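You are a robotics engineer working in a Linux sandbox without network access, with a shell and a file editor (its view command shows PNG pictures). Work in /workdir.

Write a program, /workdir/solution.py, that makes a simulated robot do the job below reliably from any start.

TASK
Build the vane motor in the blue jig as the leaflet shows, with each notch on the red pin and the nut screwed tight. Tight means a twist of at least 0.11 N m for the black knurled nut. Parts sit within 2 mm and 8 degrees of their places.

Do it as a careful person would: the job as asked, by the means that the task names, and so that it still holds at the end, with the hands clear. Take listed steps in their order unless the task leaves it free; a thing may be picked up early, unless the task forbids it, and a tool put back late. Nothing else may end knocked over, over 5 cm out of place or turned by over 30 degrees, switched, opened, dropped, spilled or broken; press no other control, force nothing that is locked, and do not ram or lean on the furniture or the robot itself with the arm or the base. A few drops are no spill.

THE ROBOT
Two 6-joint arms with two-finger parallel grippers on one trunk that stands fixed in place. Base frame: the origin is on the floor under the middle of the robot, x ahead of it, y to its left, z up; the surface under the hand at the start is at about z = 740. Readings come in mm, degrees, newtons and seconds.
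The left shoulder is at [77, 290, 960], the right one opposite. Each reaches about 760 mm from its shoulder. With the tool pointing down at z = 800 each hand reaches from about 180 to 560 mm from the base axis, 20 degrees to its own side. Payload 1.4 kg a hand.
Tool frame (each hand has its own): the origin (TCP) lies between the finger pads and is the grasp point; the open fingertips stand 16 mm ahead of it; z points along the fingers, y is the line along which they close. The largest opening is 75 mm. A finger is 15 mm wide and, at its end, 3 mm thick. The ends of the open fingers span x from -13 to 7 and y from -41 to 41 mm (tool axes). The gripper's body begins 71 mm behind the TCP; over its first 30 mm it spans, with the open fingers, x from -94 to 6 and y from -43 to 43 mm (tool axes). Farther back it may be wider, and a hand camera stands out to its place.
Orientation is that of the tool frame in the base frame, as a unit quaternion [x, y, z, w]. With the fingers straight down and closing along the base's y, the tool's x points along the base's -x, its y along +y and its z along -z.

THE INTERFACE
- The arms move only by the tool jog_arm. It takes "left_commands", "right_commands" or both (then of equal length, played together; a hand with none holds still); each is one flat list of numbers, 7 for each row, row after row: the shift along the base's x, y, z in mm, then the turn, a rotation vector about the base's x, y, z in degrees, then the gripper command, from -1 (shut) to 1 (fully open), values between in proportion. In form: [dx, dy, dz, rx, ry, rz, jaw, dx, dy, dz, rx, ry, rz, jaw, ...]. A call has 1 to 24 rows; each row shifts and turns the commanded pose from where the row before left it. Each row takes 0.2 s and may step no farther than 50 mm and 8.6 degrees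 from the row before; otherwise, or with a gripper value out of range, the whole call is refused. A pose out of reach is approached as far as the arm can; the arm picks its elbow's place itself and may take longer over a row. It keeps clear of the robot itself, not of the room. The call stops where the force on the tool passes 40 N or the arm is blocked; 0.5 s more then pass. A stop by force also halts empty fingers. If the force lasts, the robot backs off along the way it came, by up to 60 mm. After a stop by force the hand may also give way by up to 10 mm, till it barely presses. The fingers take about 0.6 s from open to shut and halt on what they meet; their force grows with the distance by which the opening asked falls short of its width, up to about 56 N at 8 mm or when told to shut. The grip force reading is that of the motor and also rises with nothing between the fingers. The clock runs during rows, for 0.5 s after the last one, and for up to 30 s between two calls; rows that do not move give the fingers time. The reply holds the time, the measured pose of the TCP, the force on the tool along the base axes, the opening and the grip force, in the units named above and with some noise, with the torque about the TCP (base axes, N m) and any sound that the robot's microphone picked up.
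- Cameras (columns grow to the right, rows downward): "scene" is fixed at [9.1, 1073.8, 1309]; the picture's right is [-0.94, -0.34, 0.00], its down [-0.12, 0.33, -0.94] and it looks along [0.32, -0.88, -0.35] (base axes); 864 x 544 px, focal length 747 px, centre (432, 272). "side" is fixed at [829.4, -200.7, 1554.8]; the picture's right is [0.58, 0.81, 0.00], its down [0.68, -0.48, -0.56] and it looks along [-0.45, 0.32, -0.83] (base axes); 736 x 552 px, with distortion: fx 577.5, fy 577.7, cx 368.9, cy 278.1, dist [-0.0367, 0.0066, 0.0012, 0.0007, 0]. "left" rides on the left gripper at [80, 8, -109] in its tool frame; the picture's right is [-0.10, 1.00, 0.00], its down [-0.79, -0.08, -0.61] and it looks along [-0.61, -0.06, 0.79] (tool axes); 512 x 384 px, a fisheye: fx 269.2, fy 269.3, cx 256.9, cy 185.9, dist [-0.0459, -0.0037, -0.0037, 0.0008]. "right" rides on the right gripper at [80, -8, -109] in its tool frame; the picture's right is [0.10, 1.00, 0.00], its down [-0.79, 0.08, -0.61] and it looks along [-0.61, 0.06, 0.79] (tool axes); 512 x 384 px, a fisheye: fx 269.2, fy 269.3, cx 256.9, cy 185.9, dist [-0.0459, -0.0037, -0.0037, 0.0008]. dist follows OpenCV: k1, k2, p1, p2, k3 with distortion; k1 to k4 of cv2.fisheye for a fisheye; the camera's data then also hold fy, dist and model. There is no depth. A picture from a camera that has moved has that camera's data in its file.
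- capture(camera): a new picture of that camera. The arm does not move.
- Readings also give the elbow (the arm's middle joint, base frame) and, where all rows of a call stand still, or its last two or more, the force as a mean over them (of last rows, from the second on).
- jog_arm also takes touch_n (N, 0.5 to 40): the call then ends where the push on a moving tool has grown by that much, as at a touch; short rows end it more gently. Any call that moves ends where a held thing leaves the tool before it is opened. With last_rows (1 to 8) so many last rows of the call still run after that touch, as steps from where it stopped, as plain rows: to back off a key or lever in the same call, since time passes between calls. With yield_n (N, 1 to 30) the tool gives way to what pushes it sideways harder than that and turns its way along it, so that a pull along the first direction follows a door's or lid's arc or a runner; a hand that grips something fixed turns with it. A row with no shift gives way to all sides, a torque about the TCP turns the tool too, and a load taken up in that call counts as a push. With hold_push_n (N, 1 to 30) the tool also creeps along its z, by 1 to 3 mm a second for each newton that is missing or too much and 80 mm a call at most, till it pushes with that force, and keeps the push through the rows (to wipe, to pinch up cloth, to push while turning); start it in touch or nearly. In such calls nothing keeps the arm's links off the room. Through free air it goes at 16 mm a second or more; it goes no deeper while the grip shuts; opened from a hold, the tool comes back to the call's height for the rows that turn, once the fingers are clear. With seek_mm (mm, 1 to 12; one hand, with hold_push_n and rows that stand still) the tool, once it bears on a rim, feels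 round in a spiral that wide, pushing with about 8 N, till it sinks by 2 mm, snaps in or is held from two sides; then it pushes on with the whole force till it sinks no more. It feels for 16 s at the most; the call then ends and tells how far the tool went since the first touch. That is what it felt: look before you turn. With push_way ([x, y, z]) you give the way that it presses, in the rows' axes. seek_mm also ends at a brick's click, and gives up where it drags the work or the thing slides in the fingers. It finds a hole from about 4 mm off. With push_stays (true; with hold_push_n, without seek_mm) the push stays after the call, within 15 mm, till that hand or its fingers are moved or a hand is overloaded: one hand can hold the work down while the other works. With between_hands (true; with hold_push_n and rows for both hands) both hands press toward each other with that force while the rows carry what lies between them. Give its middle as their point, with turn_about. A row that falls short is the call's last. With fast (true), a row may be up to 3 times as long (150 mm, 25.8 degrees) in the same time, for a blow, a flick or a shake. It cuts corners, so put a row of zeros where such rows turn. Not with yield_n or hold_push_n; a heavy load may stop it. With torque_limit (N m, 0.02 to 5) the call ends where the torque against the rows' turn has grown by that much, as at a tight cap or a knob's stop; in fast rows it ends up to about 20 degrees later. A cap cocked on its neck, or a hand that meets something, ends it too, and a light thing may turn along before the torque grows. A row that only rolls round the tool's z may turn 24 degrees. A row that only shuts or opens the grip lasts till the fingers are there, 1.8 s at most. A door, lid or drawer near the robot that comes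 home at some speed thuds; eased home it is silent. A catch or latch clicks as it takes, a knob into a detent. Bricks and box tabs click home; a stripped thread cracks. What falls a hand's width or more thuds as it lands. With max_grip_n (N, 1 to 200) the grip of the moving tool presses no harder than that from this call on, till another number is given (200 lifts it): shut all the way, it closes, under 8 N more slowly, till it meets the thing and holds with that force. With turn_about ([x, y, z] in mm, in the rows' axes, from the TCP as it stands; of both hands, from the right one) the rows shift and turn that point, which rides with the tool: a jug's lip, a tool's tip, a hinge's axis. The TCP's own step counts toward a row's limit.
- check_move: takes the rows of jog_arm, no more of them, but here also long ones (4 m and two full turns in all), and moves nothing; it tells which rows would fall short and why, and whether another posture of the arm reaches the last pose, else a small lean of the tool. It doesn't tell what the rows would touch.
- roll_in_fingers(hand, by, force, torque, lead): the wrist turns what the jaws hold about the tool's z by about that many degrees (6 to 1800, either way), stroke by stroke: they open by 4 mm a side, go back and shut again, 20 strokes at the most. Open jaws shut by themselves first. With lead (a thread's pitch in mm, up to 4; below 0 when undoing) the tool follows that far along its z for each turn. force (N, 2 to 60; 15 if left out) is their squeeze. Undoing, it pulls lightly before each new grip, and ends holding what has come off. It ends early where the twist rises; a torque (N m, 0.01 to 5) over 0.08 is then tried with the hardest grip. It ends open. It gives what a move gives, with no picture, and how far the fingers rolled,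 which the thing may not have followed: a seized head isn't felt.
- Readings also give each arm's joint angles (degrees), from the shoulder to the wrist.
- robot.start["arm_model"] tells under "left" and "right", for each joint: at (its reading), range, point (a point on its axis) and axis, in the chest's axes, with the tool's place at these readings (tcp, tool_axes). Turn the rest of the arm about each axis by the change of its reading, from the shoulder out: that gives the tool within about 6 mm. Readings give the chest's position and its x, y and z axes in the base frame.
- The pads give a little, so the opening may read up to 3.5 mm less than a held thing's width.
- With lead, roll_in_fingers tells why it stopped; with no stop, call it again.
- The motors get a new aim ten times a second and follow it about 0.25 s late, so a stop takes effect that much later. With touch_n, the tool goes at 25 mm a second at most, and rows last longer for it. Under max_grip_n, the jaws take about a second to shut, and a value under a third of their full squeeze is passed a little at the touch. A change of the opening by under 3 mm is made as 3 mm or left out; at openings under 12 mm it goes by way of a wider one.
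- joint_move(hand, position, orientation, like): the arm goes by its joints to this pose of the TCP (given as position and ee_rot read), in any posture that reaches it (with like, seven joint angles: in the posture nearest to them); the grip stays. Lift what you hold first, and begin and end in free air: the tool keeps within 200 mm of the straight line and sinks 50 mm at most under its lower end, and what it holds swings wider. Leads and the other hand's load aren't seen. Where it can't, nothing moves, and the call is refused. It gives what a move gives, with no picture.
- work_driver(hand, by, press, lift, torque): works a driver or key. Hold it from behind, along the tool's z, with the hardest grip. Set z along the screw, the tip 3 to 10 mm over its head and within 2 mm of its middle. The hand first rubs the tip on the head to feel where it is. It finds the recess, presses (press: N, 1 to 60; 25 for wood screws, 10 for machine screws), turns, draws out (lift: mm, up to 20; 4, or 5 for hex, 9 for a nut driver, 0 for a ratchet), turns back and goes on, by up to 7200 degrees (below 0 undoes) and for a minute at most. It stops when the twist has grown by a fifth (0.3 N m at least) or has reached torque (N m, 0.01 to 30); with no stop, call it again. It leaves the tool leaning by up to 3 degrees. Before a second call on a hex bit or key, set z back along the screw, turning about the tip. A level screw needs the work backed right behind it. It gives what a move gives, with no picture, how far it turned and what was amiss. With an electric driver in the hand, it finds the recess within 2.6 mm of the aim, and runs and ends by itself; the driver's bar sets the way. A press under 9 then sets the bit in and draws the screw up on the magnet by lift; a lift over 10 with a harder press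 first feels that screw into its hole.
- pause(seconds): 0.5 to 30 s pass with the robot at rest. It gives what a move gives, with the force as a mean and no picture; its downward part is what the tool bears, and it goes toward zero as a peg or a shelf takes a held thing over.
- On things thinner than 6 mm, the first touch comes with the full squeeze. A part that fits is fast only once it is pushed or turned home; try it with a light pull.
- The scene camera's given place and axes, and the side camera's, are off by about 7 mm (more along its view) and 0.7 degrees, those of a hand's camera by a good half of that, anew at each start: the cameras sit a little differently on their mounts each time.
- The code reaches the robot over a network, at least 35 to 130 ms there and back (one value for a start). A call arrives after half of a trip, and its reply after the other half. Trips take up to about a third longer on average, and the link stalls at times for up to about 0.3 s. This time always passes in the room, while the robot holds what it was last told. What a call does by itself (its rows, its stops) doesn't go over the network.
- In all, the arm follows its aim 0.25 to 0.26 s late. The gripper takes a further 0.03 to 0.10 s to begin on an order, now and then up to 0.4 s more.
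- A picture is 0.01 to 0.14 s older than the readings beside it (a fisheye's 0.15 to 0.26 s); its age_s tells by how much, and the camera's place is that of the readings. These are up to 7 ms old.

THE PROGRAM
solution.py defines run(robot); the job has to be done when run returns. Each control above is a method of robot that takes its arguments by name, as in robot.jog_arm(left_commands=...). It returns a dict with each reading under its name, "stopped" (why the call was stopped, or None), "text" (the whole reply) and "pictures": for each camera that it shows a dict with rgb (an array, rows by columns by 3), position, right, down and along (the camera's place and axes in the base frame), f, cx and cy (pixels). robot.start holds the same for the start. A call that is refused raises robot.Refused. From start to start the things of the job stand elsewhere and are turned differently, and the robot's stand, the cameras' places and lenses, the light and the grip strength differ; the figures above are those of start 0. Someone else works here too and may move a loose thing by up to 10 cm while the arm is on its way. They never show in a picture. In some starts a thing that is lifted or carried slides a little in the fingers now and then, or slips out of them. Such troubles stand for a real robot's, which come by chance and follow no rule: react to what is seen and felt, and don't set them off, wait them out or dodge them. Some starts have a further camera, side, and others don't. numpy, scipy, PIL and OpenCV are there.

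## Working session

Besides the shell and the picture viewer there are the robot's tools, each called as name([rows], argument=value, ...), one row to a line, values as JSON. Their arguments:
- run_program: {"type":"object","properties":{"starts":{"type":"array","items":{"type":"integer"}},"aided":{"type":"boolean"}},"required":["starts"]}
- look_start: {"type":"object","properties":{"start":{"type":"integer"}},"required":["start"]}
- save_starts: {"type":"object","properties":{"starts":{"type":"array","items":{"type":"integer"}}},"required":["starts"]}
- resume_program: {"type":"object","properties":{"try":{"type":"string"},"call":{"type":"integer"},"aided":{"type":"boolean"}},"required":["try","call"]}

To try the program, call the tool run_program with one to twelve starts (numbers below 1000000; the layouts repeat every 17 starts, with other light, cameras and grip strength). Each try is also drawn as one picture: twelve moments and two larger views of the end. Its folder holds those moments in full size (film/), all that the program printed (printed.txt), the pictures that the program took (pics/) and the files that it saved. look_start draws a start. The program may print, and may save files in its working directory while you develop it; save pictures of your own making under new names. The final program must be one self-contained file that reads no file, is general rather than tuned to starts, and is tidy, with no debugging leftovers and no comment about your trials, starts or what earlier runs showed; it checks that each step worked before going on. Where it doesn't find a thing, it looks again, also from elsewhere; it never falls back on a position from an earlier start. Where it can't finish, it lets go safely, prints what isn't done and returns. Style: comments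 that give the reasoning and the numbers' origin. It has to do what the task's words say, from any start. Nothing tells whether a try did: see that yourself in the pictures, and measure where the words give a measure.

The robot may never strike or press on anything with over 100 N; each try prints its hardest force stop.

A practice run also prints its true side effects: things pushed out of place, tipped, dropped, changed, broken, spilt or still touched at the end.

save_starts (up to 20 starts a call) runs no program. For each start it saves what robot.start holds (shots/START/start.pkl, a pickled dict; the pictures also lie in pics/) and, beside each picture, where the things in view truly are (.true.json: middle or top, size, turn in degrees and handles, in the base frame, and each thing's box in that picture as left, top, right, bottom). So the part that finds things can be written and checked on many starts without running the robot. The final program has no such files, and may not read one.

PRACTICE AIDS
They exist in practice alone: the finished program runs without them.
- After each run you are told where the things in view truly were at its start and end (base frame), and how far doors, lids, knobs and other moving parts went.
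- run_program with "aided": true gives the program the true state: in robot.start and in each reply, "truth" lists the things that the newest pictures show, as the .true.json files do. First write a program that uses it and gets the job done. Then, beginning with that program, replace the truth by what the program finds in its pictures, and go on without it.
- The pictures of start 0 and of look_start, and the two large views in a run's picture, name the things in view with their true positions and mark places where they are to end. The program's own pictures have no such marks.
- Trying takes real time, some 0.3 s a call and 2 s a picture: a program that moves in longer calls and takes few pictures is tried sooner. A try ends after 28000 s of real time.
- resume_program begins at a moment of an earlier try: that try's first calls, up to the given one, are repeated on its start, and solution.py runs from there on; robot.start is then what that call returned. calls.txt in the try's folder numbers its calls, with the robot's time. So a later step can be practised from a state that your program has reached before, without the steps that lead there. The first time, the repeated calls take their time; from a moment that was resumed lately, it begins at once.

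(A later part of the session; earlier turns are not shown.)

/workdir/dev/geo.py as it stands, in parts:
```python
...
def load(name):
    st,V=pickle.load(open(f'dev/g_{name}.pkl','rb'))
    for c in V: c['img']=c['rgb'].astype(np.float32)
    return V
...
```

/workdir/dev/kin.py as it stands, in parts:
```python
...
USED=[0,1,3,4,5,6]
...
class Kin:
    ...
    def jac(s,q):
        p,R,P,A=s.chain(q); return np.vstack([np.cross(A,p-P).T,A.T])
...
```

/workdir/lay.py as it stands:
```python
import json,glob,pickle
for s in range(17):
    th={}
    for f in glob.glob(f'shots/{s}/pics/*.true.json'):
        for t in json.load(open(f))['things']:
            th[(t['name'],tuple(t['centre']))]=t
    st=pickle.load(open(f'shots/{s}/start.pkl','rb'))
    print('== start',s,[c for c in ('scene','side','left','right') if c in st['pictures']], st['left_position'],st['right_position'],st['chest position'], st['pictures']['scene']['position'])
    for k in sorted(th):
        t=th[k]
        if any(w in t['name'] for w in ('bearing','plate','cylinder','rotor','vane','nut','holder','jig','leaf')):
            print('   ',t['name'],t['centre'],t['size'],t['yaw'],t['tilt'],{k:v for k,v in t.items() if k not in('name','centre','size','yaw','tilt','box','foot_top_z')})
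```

```bash
cd /workdir && cat dev/geo.py dev/exp1.py dev/exp2.py dev/t7.py dev/t4.py; python3 lay.py | head -100
```

```text
import pickle,sys; sys.path.insert(0,'dev')
from eng import *
import scipy.sparse as sp, scipy.sparse.linalg
np.set_printoptions(linewidth=200,suppress=True,precision=2)
D=dict(jb=90,jbh=4,jl=136,jlw=24,jlh=4,jsx=57,jsr=4.5,jsh=7,jr=40,jh=22,jpr=14.5,jpz=18,jq=9,rpx=27,rpr=2.3,rph=64,spx=-15.8,spy=27.4,spr=2,sph=64,
 pr=29,ph=10,phr=6.5,pnx=24.3,pnw=5.5,ppr=14.5,ppz=6,
 cr=29,ch=24,cbr=22.5,cbx=-2,cnx=24.3,cnw=5.5,
 br=14,bh=8,bbr=6.5,bo=12,bi=8.5,
 rr=20,rz0=26,rz1=50,rsw=5,rsx=9,rs1=6,rs1z=62,rs2=4,rs2z=76,rq=8.5,
 nr=13.5,nh=16,nz=7,nr2=10,nbr=4,
 hl=192,hw=40,hh=12,hbl=48,hbw=48,hbh=33,hvx=-81,hvp=34,vw=10,vt=4,vh=27,hhr=6.5)
import os
if os.path.exists('dev/dims.pkl') and 'new' not in sys.argv: D.update(pickle.load(open('dev/dims.pkl','rb')))
def prisms(kind,d):
    g=type('o',(),d)
    if kind=='jig': return [block(g.jb,g.jb,0,g.jbh,n=(45,45)),block(g.jl,g.jlw,0,g.jlh,n=(70,12)),disc(g.jsr,3,g.jsh,g.jsx,n=16),disc(g.jsr,3,g.jsh,-g.jsx,n=16),disc(g.jr,g.jbh,g.jh,n=120),disc(g.jpr,g.jpz,g.jh+0,mode='cut',n=56),block(g.jq,g.jq,2,g.jpz,mode='cut',n=(5,5)),
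        disc(g.rpr,g.jh,g.rph,g.rpx,n=4),disc(g.spr,g.jh,g.sph,g.spx,g.spy,n=4),disc(g.spr,g.jh,g.sph,g.spx,-g.spy,n=4)]
    if kind in('lo','up'): return [disc(g.pr,0,g.ph,n=100),disc(g.phr,0,g.ph,mode='cut',n=28),block(8,g.pnw,0,g.ph,g.pnx+4,mode='cut',n=(6,4))]+([disc(g.ppr,g.ppz,g.ph,mode='cut',n=56)] if kind=='up' else [])
    if kind=='cyl': return [disc(g.cr,0,g.ch,n=100),disc(g.cbr,0,g.ch,g.cbx,mode='cut',n=80),block(8,g.cnw,0,g.ch,g.cnx+4,mode='cut',n=(6,4))]
    if kind=='bear': return [disc(g.br,0,g.bh,n=56),disc(g.bbr,0,g.bh,mode='cut',n=28),disc(g.bo,0,g.bh,mode='paint',n=48),disc(g.bi,0,g.bh,mode='paint',n=36)]
    if kind=='rotor': return [disc(g.rr,g.rz0,g.rz1,n=80)]+[block(*((14,g.rsw) if s[0] else (g.rsw,14)),g.rz0,g.rz1,s[0]*(g.rsx+7),s[1]*(g.rsx+7),mode='cut',n=(9,3) if s[0] else (3,9)) for s in((1,0),(-1,0),(0,1),(0,-1))]+[disc(g.rs1,g.rz1,g.rs1z,n=24),disc(g.rs2,g.rs1z,g.rs2z,n=16),block(g.rq,g.rq,0,14,n=(5,5)),disc(g.rs1,14,g.rz0,n=24)]
    if kind=='nut': return [disc(g.nr,g.nz,g.nh,n=56),disc(g.nr2,0,g.nz,n=40),disc(g.nbr,0,g.nh,mode='cut',n=16)]
    if kind=='hold': return [block(g.hl,g.hw,0,g.hh,n=(90,20)),block(g.hbl,g.hbw,0,g.hbh,g.hl/2-g.hbl/2,n=(24,24)),disc(g.hhr,10,g.hbh,g.hl/2-g.hbl/2,mode='cut',n=24)]+[block(g.vt,g.vw,g.hh,g.vh,g.hvx+k*g.hvp,n=(2,6)) for k in range(4)]
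OBJ={'s0':[('jig',497,100,90),('lo',451,224,89),('up',552,177,39),('cyl',399,74,249),('bear',331,-7,0),('bear',503,-141,0),('rotor',322,137,2),('nut',581,-177,0),('hold',522,-52,-12)],
 's5':[('jig',400,99,90),('lo',238,113,75),('up',324,98,271),('cyl',466,198,216),('bear',287,-116,0),('bear',279,-53,0),('rotor',460,-118,55),('nut',421,-213,0),('hold',433,-17,14)]}
GM=np.zeros((384,512),np.uint8); cv2.fillPoly(GM,[np.array([[188,155],[203,155],[206,300],[265,300],[265,276],[335,270],[324,143],[338,143],[440,262],[420,320],[380,384],[160,384],[100,278]])],1); GM=cv2.dilate(GM,np.ones((9,9),np.uint8))
yy,xx=np.mgrid[:384,:512]; GM[(np.hypot(xx-256,yy-188)>262)|(yy<5)|(xx<5)|(xx>506)]=1
def measure(c,S,o,L):
    R=rz(o[2]); t=np.array([o[0],o[1],740]); eye=R.T@(c['tg']-t)
    if np.linalg.norm(eye)>330: return None
    P,T,ID=S.edges(eye); W=lambda X:(X@R.T+t-c['tg'])@c['Rg']
    uv=project(c,W(P)); tv=project(c,W(P+.1*T))-uv; ln=np.linalg.norm(tv,axis=1)+1e-9; n=tv[:,::-1]*[1,-1]/ln[:,None]
    i=np.round(uv).astype(int); ok=(i[:,0]>=0)&(i[:,0]<512)&(i[:,1]>=0)&(i[:,1]<384); ok[ok]=GM[i[ok,1],i[ok,0]]==0
    if c['w']<70: ok&=uv[:,1]<140
    if ok.sum()<20: return None
    ok[ok]=S.visible(P[ok],eye); k=np.where(ok)[0]
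    dd=uv[k][None]-uv[k][:,None]; dn=np.abs((dd*n[k][:,None]).sum(2)); dt=np.abs(dd[...,0]*n[k][:,None,1]-dd[...,1]*n[k][:,None,0])
    k=k[~((dn<2.8)&(dn>.7)&(dt<1.6)).any(1)&(ln[k]>.04)]
    if len(k)<10: return None
    Dp,G,sg=peaks(c['img'],uv[k],n[k],L); sc=np.where(G>4,G/(G+10),0)*np.exp(-Dp**2/(L*.6)**2/2); j=sc.argmax(1); a=np.arange(len(k)); g=sc[a,j]>0.05
    k=k[g]; return dict(k=k,uv=uv[k]+n[k]*Dp[a,j][g,None],n=n[k],G=G[a,j][g],sg=sg[a,j][g],ID=ID[k],eye=eye)
def load(name):
    st,V=pickle.load(open(f'dev/g_{name}.pkl','rb'))
    for c in V: c['img']=c['rgb'].astype(np.float32)
    return V
def gauge(V,O):
    # coarse similarity from yellow blobs
    from sfm import rays
    C=[]
    for o in O[1:3]:
        x=np.array([o[1]-10,o[2],745.])
        for tol in(25,12,6):
            A=np.zeros((3,3));b=np.zeros(3)
            for c in V:
                im=c['img']; m=((im[...,0]>im[...,2]*1.25)&(im[...,1]>im[...,2]*1.2)&(im[...,1]>70)).astype(np.uint8)
                for ct in cv2.findContours(m,cv2.RETR_EXTERNAL,cv2.CHAIN_APPROX_NONE)[0]:
                    if len(ct)<100: continue
                    e=cv2.fitEllipse(ct)
                    if abs(cv2.contourArea(ct)/(np.pi*e[1][0]*e[1][1]/4)-1)>.04: continue
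                    d=c['Rg']@rays(c,np.array(e[0])); M=np.eye(3)-np.outer(d,d)
                    if np.linalg.norm(M@(x-c['tg']))<tol: A+=M;b+=M@c['tg']
            x=np.linalg.solve(A,b)
        C.append(x)
    C=np.array(C); T=np.array([[o[1],o[2],748] for o in O[1:3]]); an=lambda A:np.degrees(np.arctan2(*(A[1]-A[0])[1::-1]))
    R=rz(an(T)-an(C)); print('gauge',C,an(T)-an(C))
    for c in V: c['tg']=R@(c['tg']-C.mean(0))+T.mean(0); c['Rg']=R@c['Rg']
if __name__=='__main__':
    if 'new' in sys.argv:
        W={}
        for name in OBJ:
            V=load(name); gauge(V,OBJ[name]); W[name]=(V,[list(map(float,o[1:])) for o in OBJ[name]])
        for name in OBJ:   # jig by search
            V,O=W[name]; S=Shape(prisms('jig',D)); best=(0,)
            for dx in range(-15,16,5):
              for dy in range(-15,16,5):
                for da in range(-18,19,6):
                    o=[O[0][0]+dx,O[0][1]+dy,90+da]; P=S.P[(S.ID//4<2)&(S.ID%4==1)]; P=np.r_[P*[.93,.93,1],P*[1.07,1.07,1]]@rz(o[2]).T+[o[0],o[1],740]; s=0
                    for c in V[::3]:
                        i=np.round(project(c,(P-c['tg'])@c['Rg'])).astype(int); col=c['img'][i[:,1].clip(0,383),i[:,0].clip(0,511)]; b=col[:,2]>1.4*col[:,0]; s+=b[:len(b)//2].sum()-b[len(b)//2:].sum()
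                    best=max(best,(s,o))
            O[0]=list(best[1]); print(best)
        sched=[6,6,5,5,4,4,3,3,3,2,2]
    else:
        W=pickle.load(open('dev/geoW.pkl','rb')); sched=[3,3,2,2,2,2,2]
        for a in sys.argv[1:]:
            if '=' in a: D[a.split('=')[0]]=float(a.split('=')[1])
    keys=list(D); FIX=dict(ph=10,ch=24,bh=8,rs2z=76,nh=16,rph=64,sph=64); bloom=0.15
    kinds=sorted({o[0] for o in OBJ['s0']})
    for L in sched:
        S={k:Shape(prisms(k,D)) for k in kinds}; dS={}
        for k in kinds:
            dS[k]=[(j,Shape(prisms(k,{**D,key:D[key]+.01}),S[k])) for j,key in enumerate(keys) if key not in FIX and prisms(k,{**D,key:D[key]+.01})!=S[k].prisms]
        rows=[];cols=[];vals=[];rhs=[];N=0;off=len(keys)+1;pw=[np.full(len(keys),1/1.),[1]];pr=[np.zeros(off)];idx={};allr={}
        for name,(V,O) in W.items():
            oo=off; off+=3*len(O); vo=off; off+=6*len(V); idx[name]=(oo,vo)
            for o,t in zip(O,OBJ[name]):
                w=0.05 if t[0]=='jig' else 10; pw.append([w,w,3]); pr.append([t[1]-o[0],t[2]-o[1],0])
            pw.append(np.tile([1,1,1,200,200,200],len(V))); pr.append(np.zeros(6*len(V)))
            for vi,c in enumerate(V):
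                for oi,(o,t) in enumerate(zip(O,OBJ[name])):
                    m=measure(c,S[t[0]],o,L)
                    if m is None or len(m['k'])<8: continue
                    P=list(S[t[0]].edges(m['eye']))[0][m['k']]; R=rz(o[2]); X=P@R.T+[o[0],o[1],740]; Pc=(X-c['tg'])@c['Rg']; u=project(c,Pc)
                    Jp=np.stack([((project(c,Pc+d*.01)-u)*m['n']).sum(1)/.01 for d in np.eye(3)],1)@c['Rg'].T
                    bl=-m['sg']*np.minimum(m['G']/40,1.5)
                    e=((m['uv']-u)*m['n']).sum(1)-bloom*bl; w=np.sqrt(m['G']/(m['G']+15)/(1+(e/(L*.2))**2)); allr.setdefault(t[0],[]).append(e)
                    J=[(vo+6*vi+a,-Jp[:,a]) for a in range(3)]+[(vo+6*vi+3+a,np.cross(Jp,X-c['tg'])[:,a]) for a in range(3)]+[(oo+3*oi+a,Jp[:,a]) for a in range(2)]+[(oo+3*oi+2,np.cross(P@R.T,Jp)[:,2]*np.pi/180),(len(keys),bl)]
                    for j,S2 in dS[t[0]]: J.append((j,(((list(S2.edges(m['eye']))[0][m['k']]-P)/.01)@R.T*Jp).sum(1)))
                    for j,v in J: rows.append(N+np.arange(len(e)));cols.append(np.full(len(e),j));vals.append(v*w)
                    rhs.append(e*w);N+=len(e)
        J=sp.csr_matrix((np.concatenate(vals),(np.concatenate(rows),np.concatenate(cols))),(N,off)); pw=np.concatenate(pw)**2
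        d=sp.linalg.spsolve((J.T@J+sp.diags(pw)).tocsc(),J.T@np.concatenate(rhs)+pw*np.concatenate(pr))
        for j,k in enumerate(keys): D[k]+=d[j]
        bloom+=d[len(keys)]
        for name,(V,O) in W.items():
            oo,vo=idx[name]
            for i,o in enumerate(O): o[:]=np.array(o)+d[oo+3*i:oo+3*i+3]
            for i,c in enumerate(V): c['tg']=c['tg']+d[vo+6*i:vo+6*i+3]; c['Rg']=rot(d[vo+6*i+3:vo+6*i+6])@c['Rg']
        print(L,N,'bloom %.2f'%bloom,{k:round(float(np.median(np.abs(np.concatenate(v)))),2) for k,v in allr.items()},flush=True)
    print({k:round(float(v),2) for k,v in D.items()})
    for name,(V,O) in W.items(): print(np.array(O).T)
    pickle.dump(D,open('dev/dims.pkl','wb')); pickle.dump(W,open('dev/geoW.pkl','wb'))
import pickle,time,traceback
LOG=[]
def run(robot):
    try: run1(robot)
    except Exception: traceback.print_exc()
    pickle.dump((robot.start,LOG),open('log.pkl','wb'))
def run1(robot):
    st=robot.start; h='left'; K=Kin(st,h)
    S=dict(q=K.at.copy())
    S['p'],S['R']=K.fk(K.at)
    def send(poses,tag,jaw=1,**k):
        rows=[]
        for p,R in poses:
            rows+=list(p-S['p'])+list(np.degrees(rotvec(R@S['R'].T)))+[jaw]
            S['p'],S['R']=p,R
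        r=robot.jog_arm(left_commands=[float(v) for v in rows],**k)
        S['q'],e=K.ik(S['p'],S['R'],S['q'])
        LOG.append((tag,S['q'].copy(),S['p'].copy(),S['R'].copy(),r)); return r
    def goto(p,R,n=None,tag='goto',jaw=1):
        p0,R0=S['p'],S['R']; w=rotvec(R@R0.T)
        if n is None: n=int(max(np.linalg.norm(p-p0)/25,np.degrees(np.linalg.norm(w))/8))+1
        return send([(p0+(p-p0)*t,rot(w*t)@R0) for t in np.arange(1,n+1)/n],tag,jaw)
    def cap(c='left'): LOG.append(('cap',None,None,None,robot.capture(camera=c)))
    goto(np.array([430,160,870.]),down(-20),10)
    for j in range(6):
        q0=S['q'].copy(); d=np.radians(0.15 if j<3 else 0.25)
        k=0
        for s in [1]*10+[-1]*16+[1]*6:
            k+=s; q=q0.copy(); q[j]+=k*d
            send([K.fk(q)],('j',j,k))
    for i in range(12): goto(S['p']+[0,0,-1],S['R'],1,'down')
    for i in range(12): goto(S['p']+[0,0,1],S['R'],1,'up')
    for amp in (1.0,):
      for d in ([6,0,0],[0,6,0],[-6,0,0],[0,-6,0],[0,0,-6],[0,0,6]):
        goto(S['p']+d,S['R'],1,'pre')
        q0=S['q'].copy()
        send([K.fk(q0+np.radians(amp)*np.array([1,1,1,1,1,1])*(-1)**(i//2)*(1-(i//2)/7)) for i in range(14)]+[K.fk(q0)],'dither')
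    rng=np.random.default_rng(0)
    for i in range(40):
        for t in range(100):
            p=np.array([rng.uniform(300,480),rng.uniform(-20,260),rng.uniform(850,900)]); R=rot(np.r_[rng.normal(0,0.12,2),0])@down(rng.uniform(-110,80))
            q,e=K.ik(p,R,S['q'])
            if e<0.01 and q[2]>0.5 and (np.abs(q-K.range.T)>0.08).all() and abs(q[5]-S['q'][5])<2.5: break
        goto(p,R); goto(p,R,1); cap()
    r=robot.joint_move(hand='left',position=[400,160,880],orientation=[0,1,0,0]); print(r['text'])
def run1(robot):
    L=Arm(robot,'left');Rr=Arm(robot,'right')
    def view(A,tgt,yaw,tilt,back,up):
        R=down(yaw)@rot([0,np.radians(-tilt),0])
        p=np.array(tgt,float)+[0,0,up]+back*np.array([np.cos(np.radians(yaw)),np.sin(np.radians(yaw)),0])
        if not A.ok(p,R): print('skip',tgt,yaw,tilt); return
        A.goto([A.p[0],A.p[1],max(A.p[2],865)]); A.goto([p[0],p[1],max(p[2],865)],R); A.goto(p,R); A.goto(p,R,1); A.cap(); print(len(LOG),tgt,yaw,tilt,A.r['stopped'])
    for yaw,tilt in ((0,0),(-45,0),(-90,0),(45,0),(85,0),(-20,30),(-70,30),(40,30)):
        view(L,[478,112,810],yaw,tilt,25,35)
    for tgt,up in (([451,224,750],35),([399,74,764],35),([322,137,816],32),([331,-7,748],35)):
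        for yaw,tilt in ((-10,0),(-80,0),(60,0),(-60,30)):
            if tgt[0]==399 and yaw>-20: up2=70
            else: up2=up
            view(L,tgt,yaw,tilt,30 if tilt==0 else 10,up2)
    view(L,[552,177,750],70,0,0,70);view(L,[552,177,750],-20,25,0,80)
    L.goto([L.p[0],L.p[1],880]);L.goto([330,200,950],down(0))
    for tgt,yaw,tilt in (([503,-141,748],0,0),([503,-141,748],-70,0),([503,-141,748],-10,35),([560,-177,756],-80,0),([560,-177,756],10,35),([460,-38,767],0,10),([460,-38,767],80,0),([460,-38,767],-60,10),([500,-45,767],70,25)):
        view(Rr,tgt,yaw,tilt,20,32)
    Rr.goto([Rr.p[0],Rr.p[1],880])
    # look at the left fingers with the right camera
    L.goto([380,60,900],down(0))
    for jaw in (1,-1):
        L.jaw=jaw; L.goto([380,60,900],down(0),3)
        R=down(90)@rot([0,np.radians(-45),0]); Rr.goto([400,-60,930],R); Rr.goto(Rr.p); Rr.cap(); L.cap()
    L.goto([380,60,900],down(-90)); L.goto(L.p); Rr.cap()
    for jaw in (-0.9,-0.6,-0.3,0,0.5,1):
        L.jaw=jaw; L.goto(L.p,n=3); L.cap()
    Rr.goto([300,-200,950],down(0))
    for p in ([560,120,900],[560,0,900],[600,100,960]):
        L.goto(p,down(-10)@rot([0,np.radians(-35),0]));L.goto(L.p);L.cap()
import pickle,sys; sys.path.insert(0,'dev')
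from kin import *
np.set_printoptions(linewidth=200,suppress=True,precision=2)
for run in ('runs/004_start0','runs/004_start5'):
  st,L=pickle.load(open(run+'/log.pkl','rb')); K=Kin(st,'left')
  S=[];T=[];G=[];prev=None
  for t,q,p,R,r in L:
    if t=='cap': continue
    qm=np.radians(np.array(r['left_joint angles'])[USED]); J=K.jac(qm); J[:3]/=1000
    S.append(q-qm); T.append(J.T@np.r_[r['left_ft_force'],r['left_ft_torque']])
    if t=='goto' and prev is not None and np.abs(q-prev).max()>0.05: G.append((np.degrees(q-prev),np.degrees(q-qm)))
    prev=q
  S=np.array(S);T=np.array(T)
  for j in range(6):
    a,b=np.polyfit(S[:,j],T[:,j],1); d=np.array([g[0][j] for g in G]); l=np.array([g[1][j] for g in G])
    print(j,'K %.1f off %.2f res %.3f'%(-a,b,np.std(T[:,j]-a*S[:,j]-b)),'lag+ %.2f sd %.2f  lag- %.2f sd %.2f'%(l[d>2].mean(),l[d>2].std(),l[d<-2].mean(),l[d<-2].std()))
import pickle,sys; sys.path.insert(0,'dev')
from sfm import *
for name in ('s0','s5'):
    st,V,X=pickle.load(open(f'dev/sfm_{name}.pkl','rb')); K=Kin(st,'left')
    V=[c for c in V if c['n']>45]
    Rc=Rot.from_matrix([c['Rt'].T@c['R'] for c in V]).mean().as_matrix(); tc=np.mean([c['Rt'].T@(c['t']-c['p']) for c in V],0)
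    print('mount',tc,Rc.T, 'spread',np.std([c['Rt'].T@(c['t']-c['p']) for c in V],0))
    for c in V:
        Rt=c['R']@Rc.T; c['q'],e=K.ik(c['t']-Rt@tc,Rt,c['q'])
        p,R,P,A=K.chain(c['q'])
        ms=[(1.5,(P[1]+P[2])/2,1),(1.0,(P[2]+P[3])/2,2),(0.45,P[4],3),(0.4,P[5],4),(0.8,P[5]+R[:,2]*45,5)]
        c['tau']=np.array([sum(m*np.cross(x-P[j],[0,0,-9.81e-3])@A[j] for m,x,l in ms if l>=j) for j in range(6)])
    tau=np.array([c['tau'] for c in V]); Q=np.array([c['q'] for c in V]); lag=np.degrees(np.array([c['qc'] for c in V])-Q)
    print('tau mean',tau.mean(0),'sd',tau.std(0))
    def res(x,use,full=False):
        G=rot(x[:3]*.01);out=[];jr=[]
        for c,lg in zip(V,lag):
            d=x[13:19]+use[0]*x[19:25]*c['tau']+use[1]*x[25:31]*np.tanh(lg/0.15)+use[2]*x[31:37]*(c['q']-Q.mean(0))+use[3]*x[37:43]*np.tanh(c['tau']/0.05)
            q=c['q']+np.radians(d); p,R=K.fk(q)
            t=p+R@(tc+x[7:10]); Rm=R@Rc@rot(np.radians(x[10:13]))
            ts=G@(c['ts']-[400,100,900])*(1+x[6]*.01)+[400,100,900]+x[3:6]; Rs=G@c['Rs']
            w=rotvec(Rs@Rm.T); out.append(np.r_[ts-t,np.degrees(w)*3])
            if full: jr.append(np.degrees(np.linalg.solve(K.jac(q),np.r_[ts-t+np.cross(w,p-t),w])))
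        if full: return np.array(out),np.array(jr)
        return np.r_[np.ravel(out),x[7:10]/10,x[10:13]/1,x[13:]/10]
    for use in ((0,0,0,0),(1,0,0,0),(1,1,0,0),(1,1,0,1),(1,1,1,1)):
        s=least_squares(res,np.zeros(43),args=(use,),loss='soft_l1'); x=s.x; o,jr=res(x,use,True)
        print(name,use,'rms',np.sqrt((o**2).mean(0))/[1,1,1,3,3,3],'joint res',np.median(np.abs(jr),0)*1.48)
        print('   eye',x[7:13],'off',x[13:19],'\n   comp',x[19:25],'play',x[25:31],'gain',x[31:37],'gplay',x[37:43])
== start 0 ['scene', 'side', 'left', 'right'] [304.8, 138.8, 984.5] [286.7, -169.4, 1008.7] [-0.1, -0.1, 960.1] [   9.1 1073.8 1309. ]
    ball bearing [331.0, -7.0, 744.0] [28.0, 28.0, 8.0] 112.0 0 {}
    ball bearing [503.0, -141.0, 744.0] [28.0, 28.0, 8.0] -51.0 0 {}
    black knurled nut [581.0, -177.0, 748.0] [27.0, 27.0, 16.0] 7.0 0 {}
    bronze end plate [451.0, 224.0, 745.0] [58.0, 58.0, 10.0] -91.0 180 {}
    bronze end plate [552.0, 177.0, 745.0] [58.0, 58.0, 10.0] -141.0 0 {}
    dark motor cylinder [399.0, 74.0, 752.0] [58.0, 58.0, 24.0] 69.0 0 {}
    fibre vane [443.0, -35.0, 755.0] [10.0, 4.0, 23.0] -102.0 0 {}
    fibre vane [477.0, -42.0, 755.0] [10.0, 4.0, 23.0] -102.0 0 {}
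    fibre vane [510.0, -49.0, 755.0] [10.0, 4.0, 23.0] -102.0 0 {}
    fibre vane [543.0, -56.0, 755.0] [10.0, 4.0, 23.0] -102.0 0 {}
    nylon parts holder [522.0, -52.0, 756.0] [48.0, 192.0, 33.0] 78.0 0 {}
    slotted rotor [322.0, 137.0, 778.0] [40.0, 40.0, 76.0] -178.0 0 {}
== start 1 ['scene', 'side', 'left', 'right'] [259.4, 465.9, 982.5] [251.3, -102.4, 1006.2] [-0.3, 0.1, 960.0] [ 168.7 -641.9 1195.1]
    ball bearing [322.0, -99.0, 744.0] [28.0, 28.0, 8.0] -117.0 0 {}
    ball bearing [454.0, -171.0, 744.0] [28.0, 28.0, 8.0] 55.0 0 {}
    black knurled nut [495.0, 192.0, 748.0] [27.0, 27.0, 16.0] 79.0 0 {}
    bronze end plate [358.0, 225.0, 745.0] [58.0, 58.0, 10.0] -86.0 180 {}
    bronze end plate [586.0, 159.0, 745.0] [58.0, 58.0, 10.0] -17.0 0 {}
    dark motor cylinder [395.0, 93.0, 752.0] [58.0, 58.0, 24.0] -53.0 0 {}
    fibre vane [423.0, -27.0, 755.0] [10.0, 4.0, 23.0] -91.0 0 {}
    fibre vane [457.0, -28.0, 755.0] [10.0, 4.0, 23.0] -91.0 0 {}
    fibre vane [491.0, -29.0, 755.0] [10.0, 4.0, 23.0] -91.0 0 {}
    fibre vane [525.0, -29.0, 755.0] [10.0, 4.0, 23.0] -91.0 0 {}
    nylon parts holder [503.0, -29.0, 756.0] [48.0, 192.0, 33.0] 89.0 0 {}
    slotted rotor [578.0, -128.0, 778.0] [40.0, 40.0, 76.0] 1.0 0 {}
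    wooden bar holder [603.0, 572.0, 768.0] [210.0, 100.0, 16.0] -90.0 0 {}
== start 2 ['scene', 'side', 'left', 'right'] [266.5, 64.2, 984.8] [317.3, -233.2, 1030.7] [-0.1, -0.0, 959.9] [ 180.9  600.2 1234.9]
    ball bearing [370.0, -82.0, 744.0] [28.0, 28.0, 8.0] -81.0 0 {}
    ball bearing [606.0, -93.0, 744.0] [28.0, 28.0, 8.0] 19.0 0 {}
    black knurled nut [487.0, -297.0, 748.0] [27.0, 27.0, 16.0] 28.0 0 {}
    bronze end plate [458.0, 66.0, 745.0] [58.0, 58.0, 10.0] -85.0 180 {}
    bronze end plate [595.0, 93.0, 745.0] [58.0, 58.0, 10.0] -5.0 0 {}
    dark motor cylinder [571.0, 9.0, 752.0] [58.0, 58.0, 24.0] 49.0 0 {}
    fibre vane [399.0, -168.0, 755.0] [10.0, 4.0, 23.0] -109.0 0 {}
    fibre vane [431.0, -179.0, 755.0] [10.0, 4.0, 23.0] -109.0 0 {}
    fibre vane [463.0, -190.0, 755.0] [10.0, 4.0, 23.0] -109.0 0 {}
    fibre vane [495.0, -202.0, 755.0] [10.0, 4.0, 23.0] -109.0 0 {}
    nylon parts holder [475.0, -194.0, 756.0] [48.0, 192.0, 33.0] 71.0 0 {}
    slotted rotor [380.0, 1.0, 778.0] [40.0, 40.0, 76.0] 178.0 0 {}
== start 3 ['scene', 'side', 'left', 'right'] [290.8, 415.8, 1005.0] [277.0, -186.4, 1022.7] [0.0, -0.1, 960.0] [ 116.6 -722.  1177.5]
    ball bearing [430.0, -280.0, 744.0] [28.0, 28.0, 8.0] 125.0 0 {}
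    ball bearing [545.0, 40.0, 744.0] [28.0, 28.0, 8.0] -153.0 0 {}
    black knurled nut [272.0, -35.0, 748.0] [27.0, 27.0, 16.0] 94.0 0 {}
    bronze end plate [443.0, 110.0, 745.0] [58.0, 58.0, 10.0] -68.0 180 {}
    bronze end plate [527.0, 127.0, 745.0] [58.0, 58.0, 10.0] -89.0 0 {}
    dark motor cylinder [376.0, -5.0, 752.0] [58.0, 58.0, 24.0] -25.0 0 {}
    fibre vane [352.0, -174.0, 755.0] [10.0, 4.0, 23.0] -88.0 0 {}
    fibre vane [386.0, -173.0, 755.0] [10.0, 4.0, 23.0] -88.0 0 {}
    fibre vane [420.0, -172.0, 755.0] [10.0, 4.0, 23.0] -88.0 0 {}
    fibre vane [454.0, -170.0, 755.0] [10.0, 4.0, 23.0] -88.0 0 {}
    nylon parts holder [432.0, -171.0, 756.0] [48.0, 192.0, 33.0] 92.0 0 {}
    slotted rotor [296.0, -176.0, 778.0] [40.0, 40.0, 76.0] -91.0 0 {}
    wooden bar holder [553.0, 472.0, 768.0] [210.0, 100.0, 16.0] -90.0 0 {}
== start 4 ['scene', 'side', 'left', 'right'] [264.6, 87.0, 1025.0] [300.5, -143.7, 984.0] [0.1, 0.1, 960.0] [  75.3 -670.  1117. ]
    ball bearing [319.0, -101.0, 744.0] [28.0, 28.0, 8.0] 79.0 0 {}
    ball bearing [433.0, 141.0, 744.0] [28.0, 28.0, 8.0] -159.0 0 {}
    black knurled nut [256.0, -117.0, 748.0] [27.0, 27.0, 16.0] -57.0 0 {}
    bronze end plate [339.0, 217.0, 745.0] [58.0, 58.0, 10.0] -75.0 180 {}
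    bronze end plate [438.0, 221.0, 745.0] [58.0, 58.0, 10.0] -95.0 0 {}
    dark motor cylinder [193.0, 15.0, 752.0] [58.0, 58.0, 24.0] -112.0 0 {}
    fibre vane [267.0, -20.0, 755.0] [10.0, 4.0, 23.0] -97.0 0 {}
    fibre vane [301.0, -24.0, 755.0] [10.0, 4.0, 23.0] -97.0 0 {}
    fibre vane [335.0, -28.0, 755.0] [10.0, 4.0, 23.0] -97.0 0 {}
    fibre vane [369.0, -33.0, 755.0] [10.0, 4.0, 23.0] -97.0 0 {}
    leaflet [597.0, 3.0, 873.0] [420.0, 193.0, 265.0] -91.0 0 {}
    nylon parts holder [347.0, -30.0, 756.0] [48.0, 192.0, 33.0] 83.0 0 {}
    slotted rotor [246.0, 108.0, 778.0] [40.0, 40.0, 76.0] -23.0 0 {}
== start 5 ['scene', 'side', 'left', 'right'] [306.6, 128.5, 984.8] [308.7, -128.2, 984.3] [-0.0, -0.1, 960.1] [ 118.4  706.9 1248. ]
    ball bearing [279.0, -53.0, 744.0] [28.0, 28.0, 8.0] 36.0 0 {}
    ball bearing [287.0, -116.0, 744.0] [28.0, 28.0, 8.0] -13.0 0 {}
    black knurled nut [421.0, -213.0, 748.0] [27.0, 27.0, 16.0] -34.0 0 {}
    bronze end plate [238.0, 113.0, 745.0] [58.0, 58.0, 10.0] -105.0 180 {}
    bronze end plate [324.0, 98.0, 745.0] [58.0, 58.0, 10.0] 91.0 0 {}
    dark motor cylinder [466.0, 198.0, 752.0] [58.0, 58.0, 24.0] 36.0 0 {}
    fibre vane [356.0, -36.0, 755.0] [10.0, 4.0, 23.0] -76.0 0 {}
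    fibre vane [389.0, -28.0, 755.0] [10.0, 4.0, 23.0] -76.0 0 {}
    fibre vane [421.0, -20.0, 755.0] [10.0, 4.0, 23.0] -76.0 0 {}
    fibre vane [454.0, -11.0, 755.0] [10.0, 4.0, 23.0] -76.0 0 {}
    leaflet [651.0, -18.0, 873.0] [420.0, 193.0, 265.0] -89.0 0 {}
    nylon parts holder [433.0, -17.0, 756.0] [48.0, 192.0, 33.0] 104.0 0 {}
    slotted rotor [460.0, -118.0, 778.0] [40.0, 40.0, 76.0] -125.0 0 {}
== start 6 ['scene', 'side', 'left', 'right'] [302.0, 142.2, 984.6] [250.3, -106.2, 1028.5] [0.1, -0.1, 959.9] [ 277.3  689.1 1242.7]
    ball bearing [396.0, -180.0, 744.0] [28.0, 28.0, 8.0] -59.0 0 {}
    ball bearing [591.0, 11.0, 744.0] [28.0, 28.0, 8.0] -156.0 0 {}
    black knurled nut [422.0, 96.0, 748.0] [27.0, 27.0, 16.0] 16.0 0 {}
    bronze end plate [478.0, 164.0, 745.0] [58.0, 58.0, 10.0] -105.0 180 {}
    bronze end plate [591.0, 98.0, 745.0] [58.0, 58.0, 10.0] 57.0 0 {}
    dark motor cylinder [308.0, 115.0, 752.0] [58.0, 58.0, 24.0] 87.0 0 {}
    fibre vane [357.0, -62.0, 755.0] [10.0, 4.0, 23.0] -96.0 0 {}
    fibre vane [390.0, -65.0, 755.0] [10.0, 4.0, 23.0] -96.0 0 {}
    fibre vane [424.0, -69.0, 755.0] [10.0, 4.0, 23.0] -96.0 0 {}
    fibre vane [458.0, -73.0, 755.0] [10.0, 4.0, 23.0] -96.0 0 {}
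    nylon parts holder [436.0, -71.0, 756.0] [48.0, 192.0, 33.0] 84.0 0 {}
    slotted rotor [486.0, -214.0, 778.0] [40.0, 40.0, 76.0] -144.0 0 {}
== start 7 ['scene', 'side', 'left', 'right'] [245.2, 118.6, 1033.0] [306.7, -125.0, 984.3] [-0.1, 0.0, 960.2] [ 109.6  725.7 1093.7]
    ball bearing [372.0, 25.0, 744.0] [28.0, 28.0, 8.0] -138.0 0 {}
    ball bearing [544.0, 148.0, 744.0] [28.0, 28.0, 8.0] -94.0 0 {}
    black knurled nut [387.0, -198.0, 748.0] [27.0, 27.0, 16.0] 153.0 0 {}
    bronze end plate [439.0, 205.0, 745.0] [58.0, 58.0, 10.0] -78.0 180 {}Traceback (most recent call last):
  File "/workdir/lay.py", line 8, in <module>
    print('== start',s,[c for c in ('scene','side','left','right') if c in st['pictures']], st['left_position'],st['right_position'],st['chest position'], st['pictures']['scene']['position'])
    ~~~~~^^^^^^^^^^^^^^^^^^^^^^^^^^^^^^^^^^^^^^^^^^^^^^^^^^^^^^^^^^^^^^^^^^^^^^^^^^^^^^^^^^^^^^^^^^^^^^^^^^^^^^^^^^^^^^^^^^^^^^^^^^^^^^^^^^^^^^^^^^^^^^^^^^^^^^^^^^^^^^^^^^^^^^^^^^^^^^^^^^^^^^
BrokenPipeError: [Errno 32] Broken pipe
```

View /workdir/start0/pics/000_left.png

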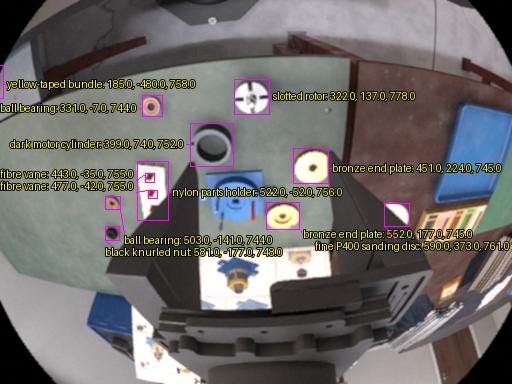

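View /workdir/start0/pics/000_side.png

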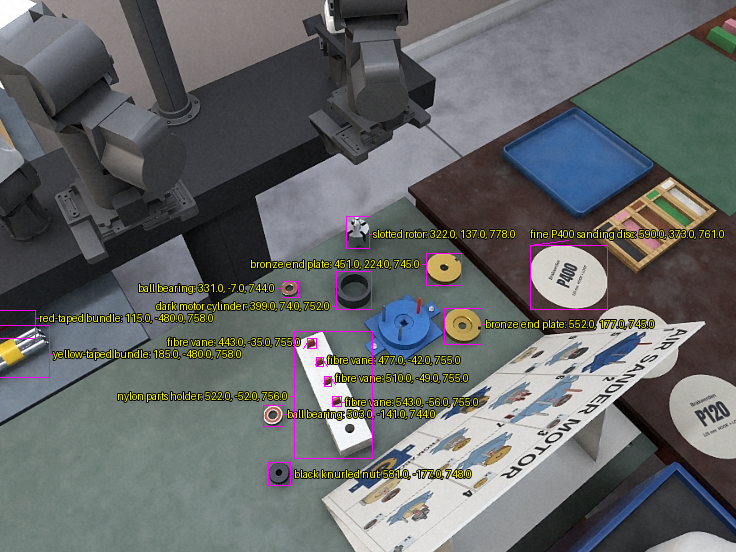

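View /workdir/start0/pics/000_scene.png

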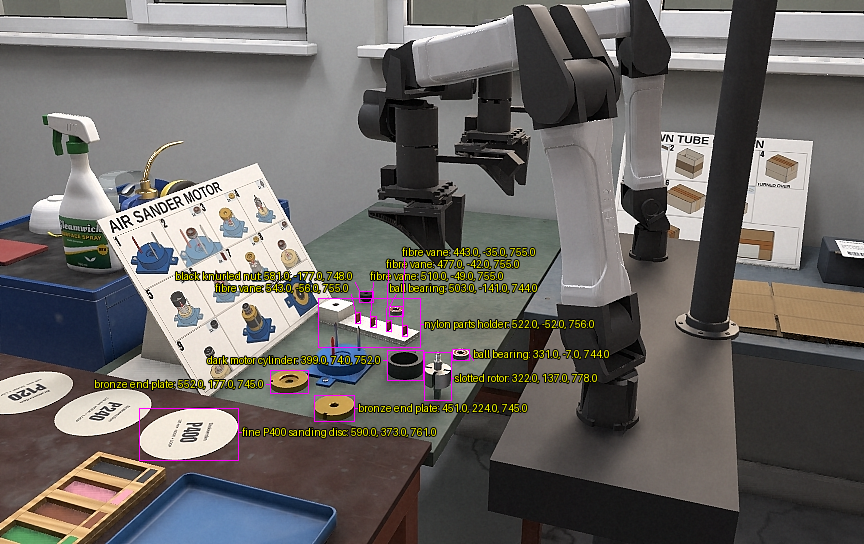

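```bash
cd /workdir && cat > dev/t8.py <<'E'
import pickle,sys; sys.path.insert(0,'dev')
from kin import *
np.set_printoptions(linewidth=220,suppress=True,precision=2)
for run in ('runs/004_start0','runs/004_start5'):
  st,L=pickle.load(open(run+'/log.pkl','rb')); K=Kin(st,'left')
  S=[];T=[];tg=[]
  for t,q,p,R,r in L:
    if t=='cap': continue
    qm=np.radians(np.array(r['left_joint angles'])[USED]); J=K.jac(qm); J[:3]/=1000
    S.append(np.degrees(q-qm)); T.append(J.T@np.r_[r['left_ft_force'],r['left_ft_torque']]); tg.append(t)
  S=np.array(S);T=np.array(T)
  for j in range(6):
    m=np.array([isinstance(t,tuple) and t[1]==j for t in tg])
    a,b=np.polyfit(np.radians(S[m,j]),T[m,j],1)
    print(j,'K %.1f off %.2f res %.3f'%(-a,b,np.std(T[m,j]-a*np.radians(S[m,j])-b)), 'range',S[m,j].min(),S[m,j].max())
  if run.endswith('0'):
    for i,t in enumerate(tg):
      if t=='goto' and i%2==0: print(i,S[i],T[i],[l for l in L if l[0]!='cap'][i][4]['stopped'])
E
python3 dev/t8.py; python3 - <<'E'
import pickle
st,L=pickle.load(open('/workdir/runs/004_start0/log.pkl','rb'))
print(L[5][4]['text']); 
for l in L[230:]:
    if l[0]=='goto' and ('short' in l[4]['text'] or 'reach' in l[4]['text']): print(l[4]['text'][:600]); break
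E
```

```text
0 K 38.3 off -0.05 res 0.164 range -0.3996764349785308 0.35032356506817036
1 K 12.8 off 0.00 res 0.373 range -1.158503137542153 1.291496861923743
2 K 59.7 off -0.15 res 0.876 range -0.6109466181056766 0.1390533819027115
3 K 33.6 off -0.05 res 0.628 range -0.7345918320912235 1.0154081677685707
4 K 2.8 off 0.01 res 0.094 range -0.7008741418259485 0.6491258581563599
5 K 5.0 off -0.02 res 0.029 range -0.8017927794926312 0.5481405991721877
0 [-0.35  1.44 -1.61  0.07 -0.   -0.45] [ 0.18  0.93  2.07  1.53 -0.07  0.08] None
230 [ 0.18 -0.91  0.48 -0.42  0.35  0.64] [-0.06  0.1  -0.8  -0.78 -0.01  0.08] None
232 [ 0.14 -1.29  0.59 -0.1   0.34 -0.66] [-0.3  -0.49 -1.22 -0.82  0.08  0.1 ] None
234 [-0.74  0.59 -0.6   0.62 -0.85 -0.84] [ 0.67  0.39  1.51  1.26 -0.18 -0.06] None
236 [ 0.29  0.99 -0.89  0.56  0.52 -0.1 ] [-0.21  0.01  0.4   0.44  0.01  0.08] None
238 [-0.48 -0.96  0.67 -0.68  0.44 -0.31] [ 0.48 -0.22 -1.22 -0.93 -0.2  -0.03] None
240 [-0.05  0.98 -0.92  0.53 -0.25  0.2 ] [-0.01  0.22  0.66  0.6   0.05 -0.1 ] None
242 [-0.22 -0.84  0.45 -0.42 -0.23 -0.27] [ 0.19 -0.42 -1.02 -0.52 -0.02 -0.06] None
244 [ 1.16  4.36 -6.4   2.94  1.64  1.23] [-0.5   0.45  1.54  1.14  0.08  0.13] None
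246 [ 0.64  2.65 -5.41  2.74 -0.89  1.31] [ 0.19 -0.21 -1.38 -1.17 -0.1   0.15] None
248 [ 1.54  1.14 -1.32  0.41 -1.16  1.77] [-0.03 -0.13 -0.71 -0.53  0.01  0.04] None
250 [ 1.79  2.49 -3.1   1.85 -0.91  1.82] [ 0.08  0.43  1.37  0.92  0.06 -0.22] None
252 [ 1.68  2.7  -5.03  2.38 -0.66  0.93] [-0.25  0.41  0.05 -0.25  0.15  0.09] None
254 [ 0.94  2.61 -4.04  2.27 -0.25  1.92] [-0.11  0.46  1.44  1.09  0.02 -0.22] None
256 [ 3.22  1.33 -1.74  0.62  1.25  2.18] [ 0.08 -0.29 -0.8  -0.49 -0.04 -0.02] None
258 [ 1.31  2.91 -4.07  2.49 -1.28  2.11] [ 0.38  0.31  1.23  0.93  0.06 -0.22] None
260 [ 2.15  2.13 -2.43 -0.25  1.41  1.22] [ 0.12 -0.29 -1.26 -0.82 -0.   -0.12] None
262 [ 1.24  4.11 -6.03  2.29  0.62  1.8 ] [-0.12  0.61  1.4   1.06  0.01  0.14] None
264 [ 1.69  2.87 -4.99  2.03  1.42  1.95] [-0.23 -0.6  -1.45 -0.96  0.2  -0.18] None
266 [ 1.56  4.6  -7.74  3.07  0.58  1.5 ] [ 0.39  0.99  1.95  1.72 -0.09  0.33] None
268 [ 1.85  1.69 -2.96  1.86 -0.03  2.46] [ 0.12 -0.29 -1.1  -0.74 -0.15  0.12] None
270 [ 0.93  3.84 -5.24  2.65 -0.86  0.64] [ 0.41  0.38  1.18  0.78 -0.09 -0.14] None
272 [ 1.98  2.77 -4.02  2.62 -0.84  1.92] [ 0.48  0.5   1.4   0.85 -0.12 -0.08] None
274 [ 1.76  4.35 -6.55  3.94  0.14  1.22] [-0.18  0.45  1.28  0.96  0.12 -0.15] None
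276 [ 1.61  5.42 -8.22  3.73  0.9   0.76] [-0.56  0.82  1.79  1.38  0.15  0.16] None
278 [ 1.95  1.72 -2.8   1.89 -0.08  2.52] [ 0.25 -0.25 -1.14 -0.91 -0.07  0.04] None
280 [ 1.93  4.47 -7.11  3.39  0.73  1.31] [-0.16  0.61  1.49  1.25  0.01  0.22] None
282 [ 1.5   2.77 -5.02  2.62  1.13  1.81] [-0.25 -0.52 -1.47 -1.03  0.17 -0.12] None
284 [ 1.59  2.46 -3.79  1.46 -0.47  2.17] [-0.   -0.26 -1.18 -0.83  0.06 -0.02] None
286 [ 1.72  2.23 -3.33  0.27  0.73  1.43] [-0.07  0.61  1.18  0.78 -0.04  0.17] None
288 [ 1.39  4.7  -7.19  3.71  0.4   1.87] [ 0.34  0.57  1.5   1.24 -0.1   0.11] None
290 [ 1.27  2.31 -4.67  2.53  0.46  1.54] [-0.38 -0.47 -1.38 -1.02  0.08  0.02] None
292 [ 1.54  1.44 -1.4  -0.06 -1.03  2.12] [ 0.27  0.01 -0.33 -0.29 -0.12 -0.01] None
294 [ 0.96  3.79 -5.12  2.41 -0.48  1.07] [ 0.    0.48  1.7   1.38  0.   -0.28] None
296 [ 1.47  1.96 -2.85  1.78 -1.2   1.42] [-0.31 -0.39 -1.44 -0.99  0.06  0.13] None
298 [ 1.17  3.79 -4.9   1.92 -0.4   1.25] [-0.23  0.77  1.51  0.92  0.11 -0.19] None
300 [ 1.05  4.69 -7.09  3.56 -1.36  1.09] [ 0.27  0.39  1.5   1.31  0.05 -0.26] None
302 [ 1.31  2.12 -3.52  1.71  0.4   0.95] [ 0.32 -0.04 -1.05 -0.91 -0.13  0.08] None
304 [ 1.56  3.47 -5.2   2.7   0.35  1.48] [ 0.15  0.09  0.45  0.43 -0.05  0.06] None
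306 [ 1.85  1.24 -2.6   0.41  1.03  1.38] [-0.   -0.3  -1.25 -0.97  0.09 -0.15] None
308 [ 0.96  5.77 -8.41  4.13 -0.76  0.98] [-0.01 -0.14  0.24  0.37  0.05 -0.08] None
0 K 45.1 off 0.07 res 0.207 range -0.3504902281994147 0.34950977184728
1 K 4.6 off 0.13 res 0.399 range -1.3656425782920953 0.8843574211744557
2 K 123.0 off -0.13 res 0.804 range -0.6993825304845945 0.25061746856558187
3 K 38.7 off 0.21 res 0.446 range -0.49373347746794505 0.6562665224187811
4 K 7.5 off 0.02 res 0.056 range -0.602705284040845 0.7472947159413108
5 K 3.2 off 0.01 res 0.034 range -0.5030183649145314 0.9469154905504902
clock: 6.5
left_position: [426.7, 156.3, 873.3]
left_ee_rot: [0.177, 0.984, 0.0, 0.003]
left_ft_force: [-1.1, 1.5, -0.3]
left_ft_torque: [-0.02, 0.03, 0.0]
left_grip_width: 75.0
left_finger_force: 0.1
left_joint angles: [21.3, 39.8, 0.0, 75.1, 64.7, 90.1, 1.0]
left_elbow: [236.0, 231.2, 1163.1]
right_position: [286.8, -169.5, 1008.7]
right_ee_rot: [-0.002, 1.0, 0.005, 0.001]
right_ft_force: [-0.1, 0.5, 0.0]
right_ft_torque: [-0.02, 0.0, 0.01]
right_grip_width: 75.0
right_finger_force: 0.0
right_joint angles: [25.5, 6.1, 0.0, 91.6, 81.9, 89.5, 25.3]
right_elbow: [103.0, -278.8, 1222.0]
left joints allow a turn about the tool's z of: [120.0, -120.0]
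chest position: [-0.1, -0.1, 960.1]
chest axes: [[1.0, 0.0, 0.0], [0.0, 1.0, 0.0], [0.0, 0.0, 1.0]]
clock: 222.8
left_position: [353.5, 36.5, 874.0]
left_ee_rot: [0.765, 0.64, 0.067, 0.02]
left_ft_force: [-3.0, 4.1, -0.3]
left_ft_torque: [-0.03, 0.0, -0.03]
left_grip_width: 75.0
left_finger_force: 0.1
left_joint angles: [50.0, 33.9, 0.0, 86.0, 57.8, 97.7, -50.3]
left_elbow: [167.0, 172.0, 1179.1]
left hand out of reach, approached as far as the arm can: row 8 (row 8: the arm would meet the other arm; short by 13.0 mm and 1.0 degrees)
right_position: [286.7, -169.4, 1008.6]
right_ee_rot: [-0.002, 1.0, 0.005, 0.001]
right_ft_force: [0.8, 0.4, -0.3]
right_ft_torque: [0.06, -0.02, 0.03]
right_gr
```

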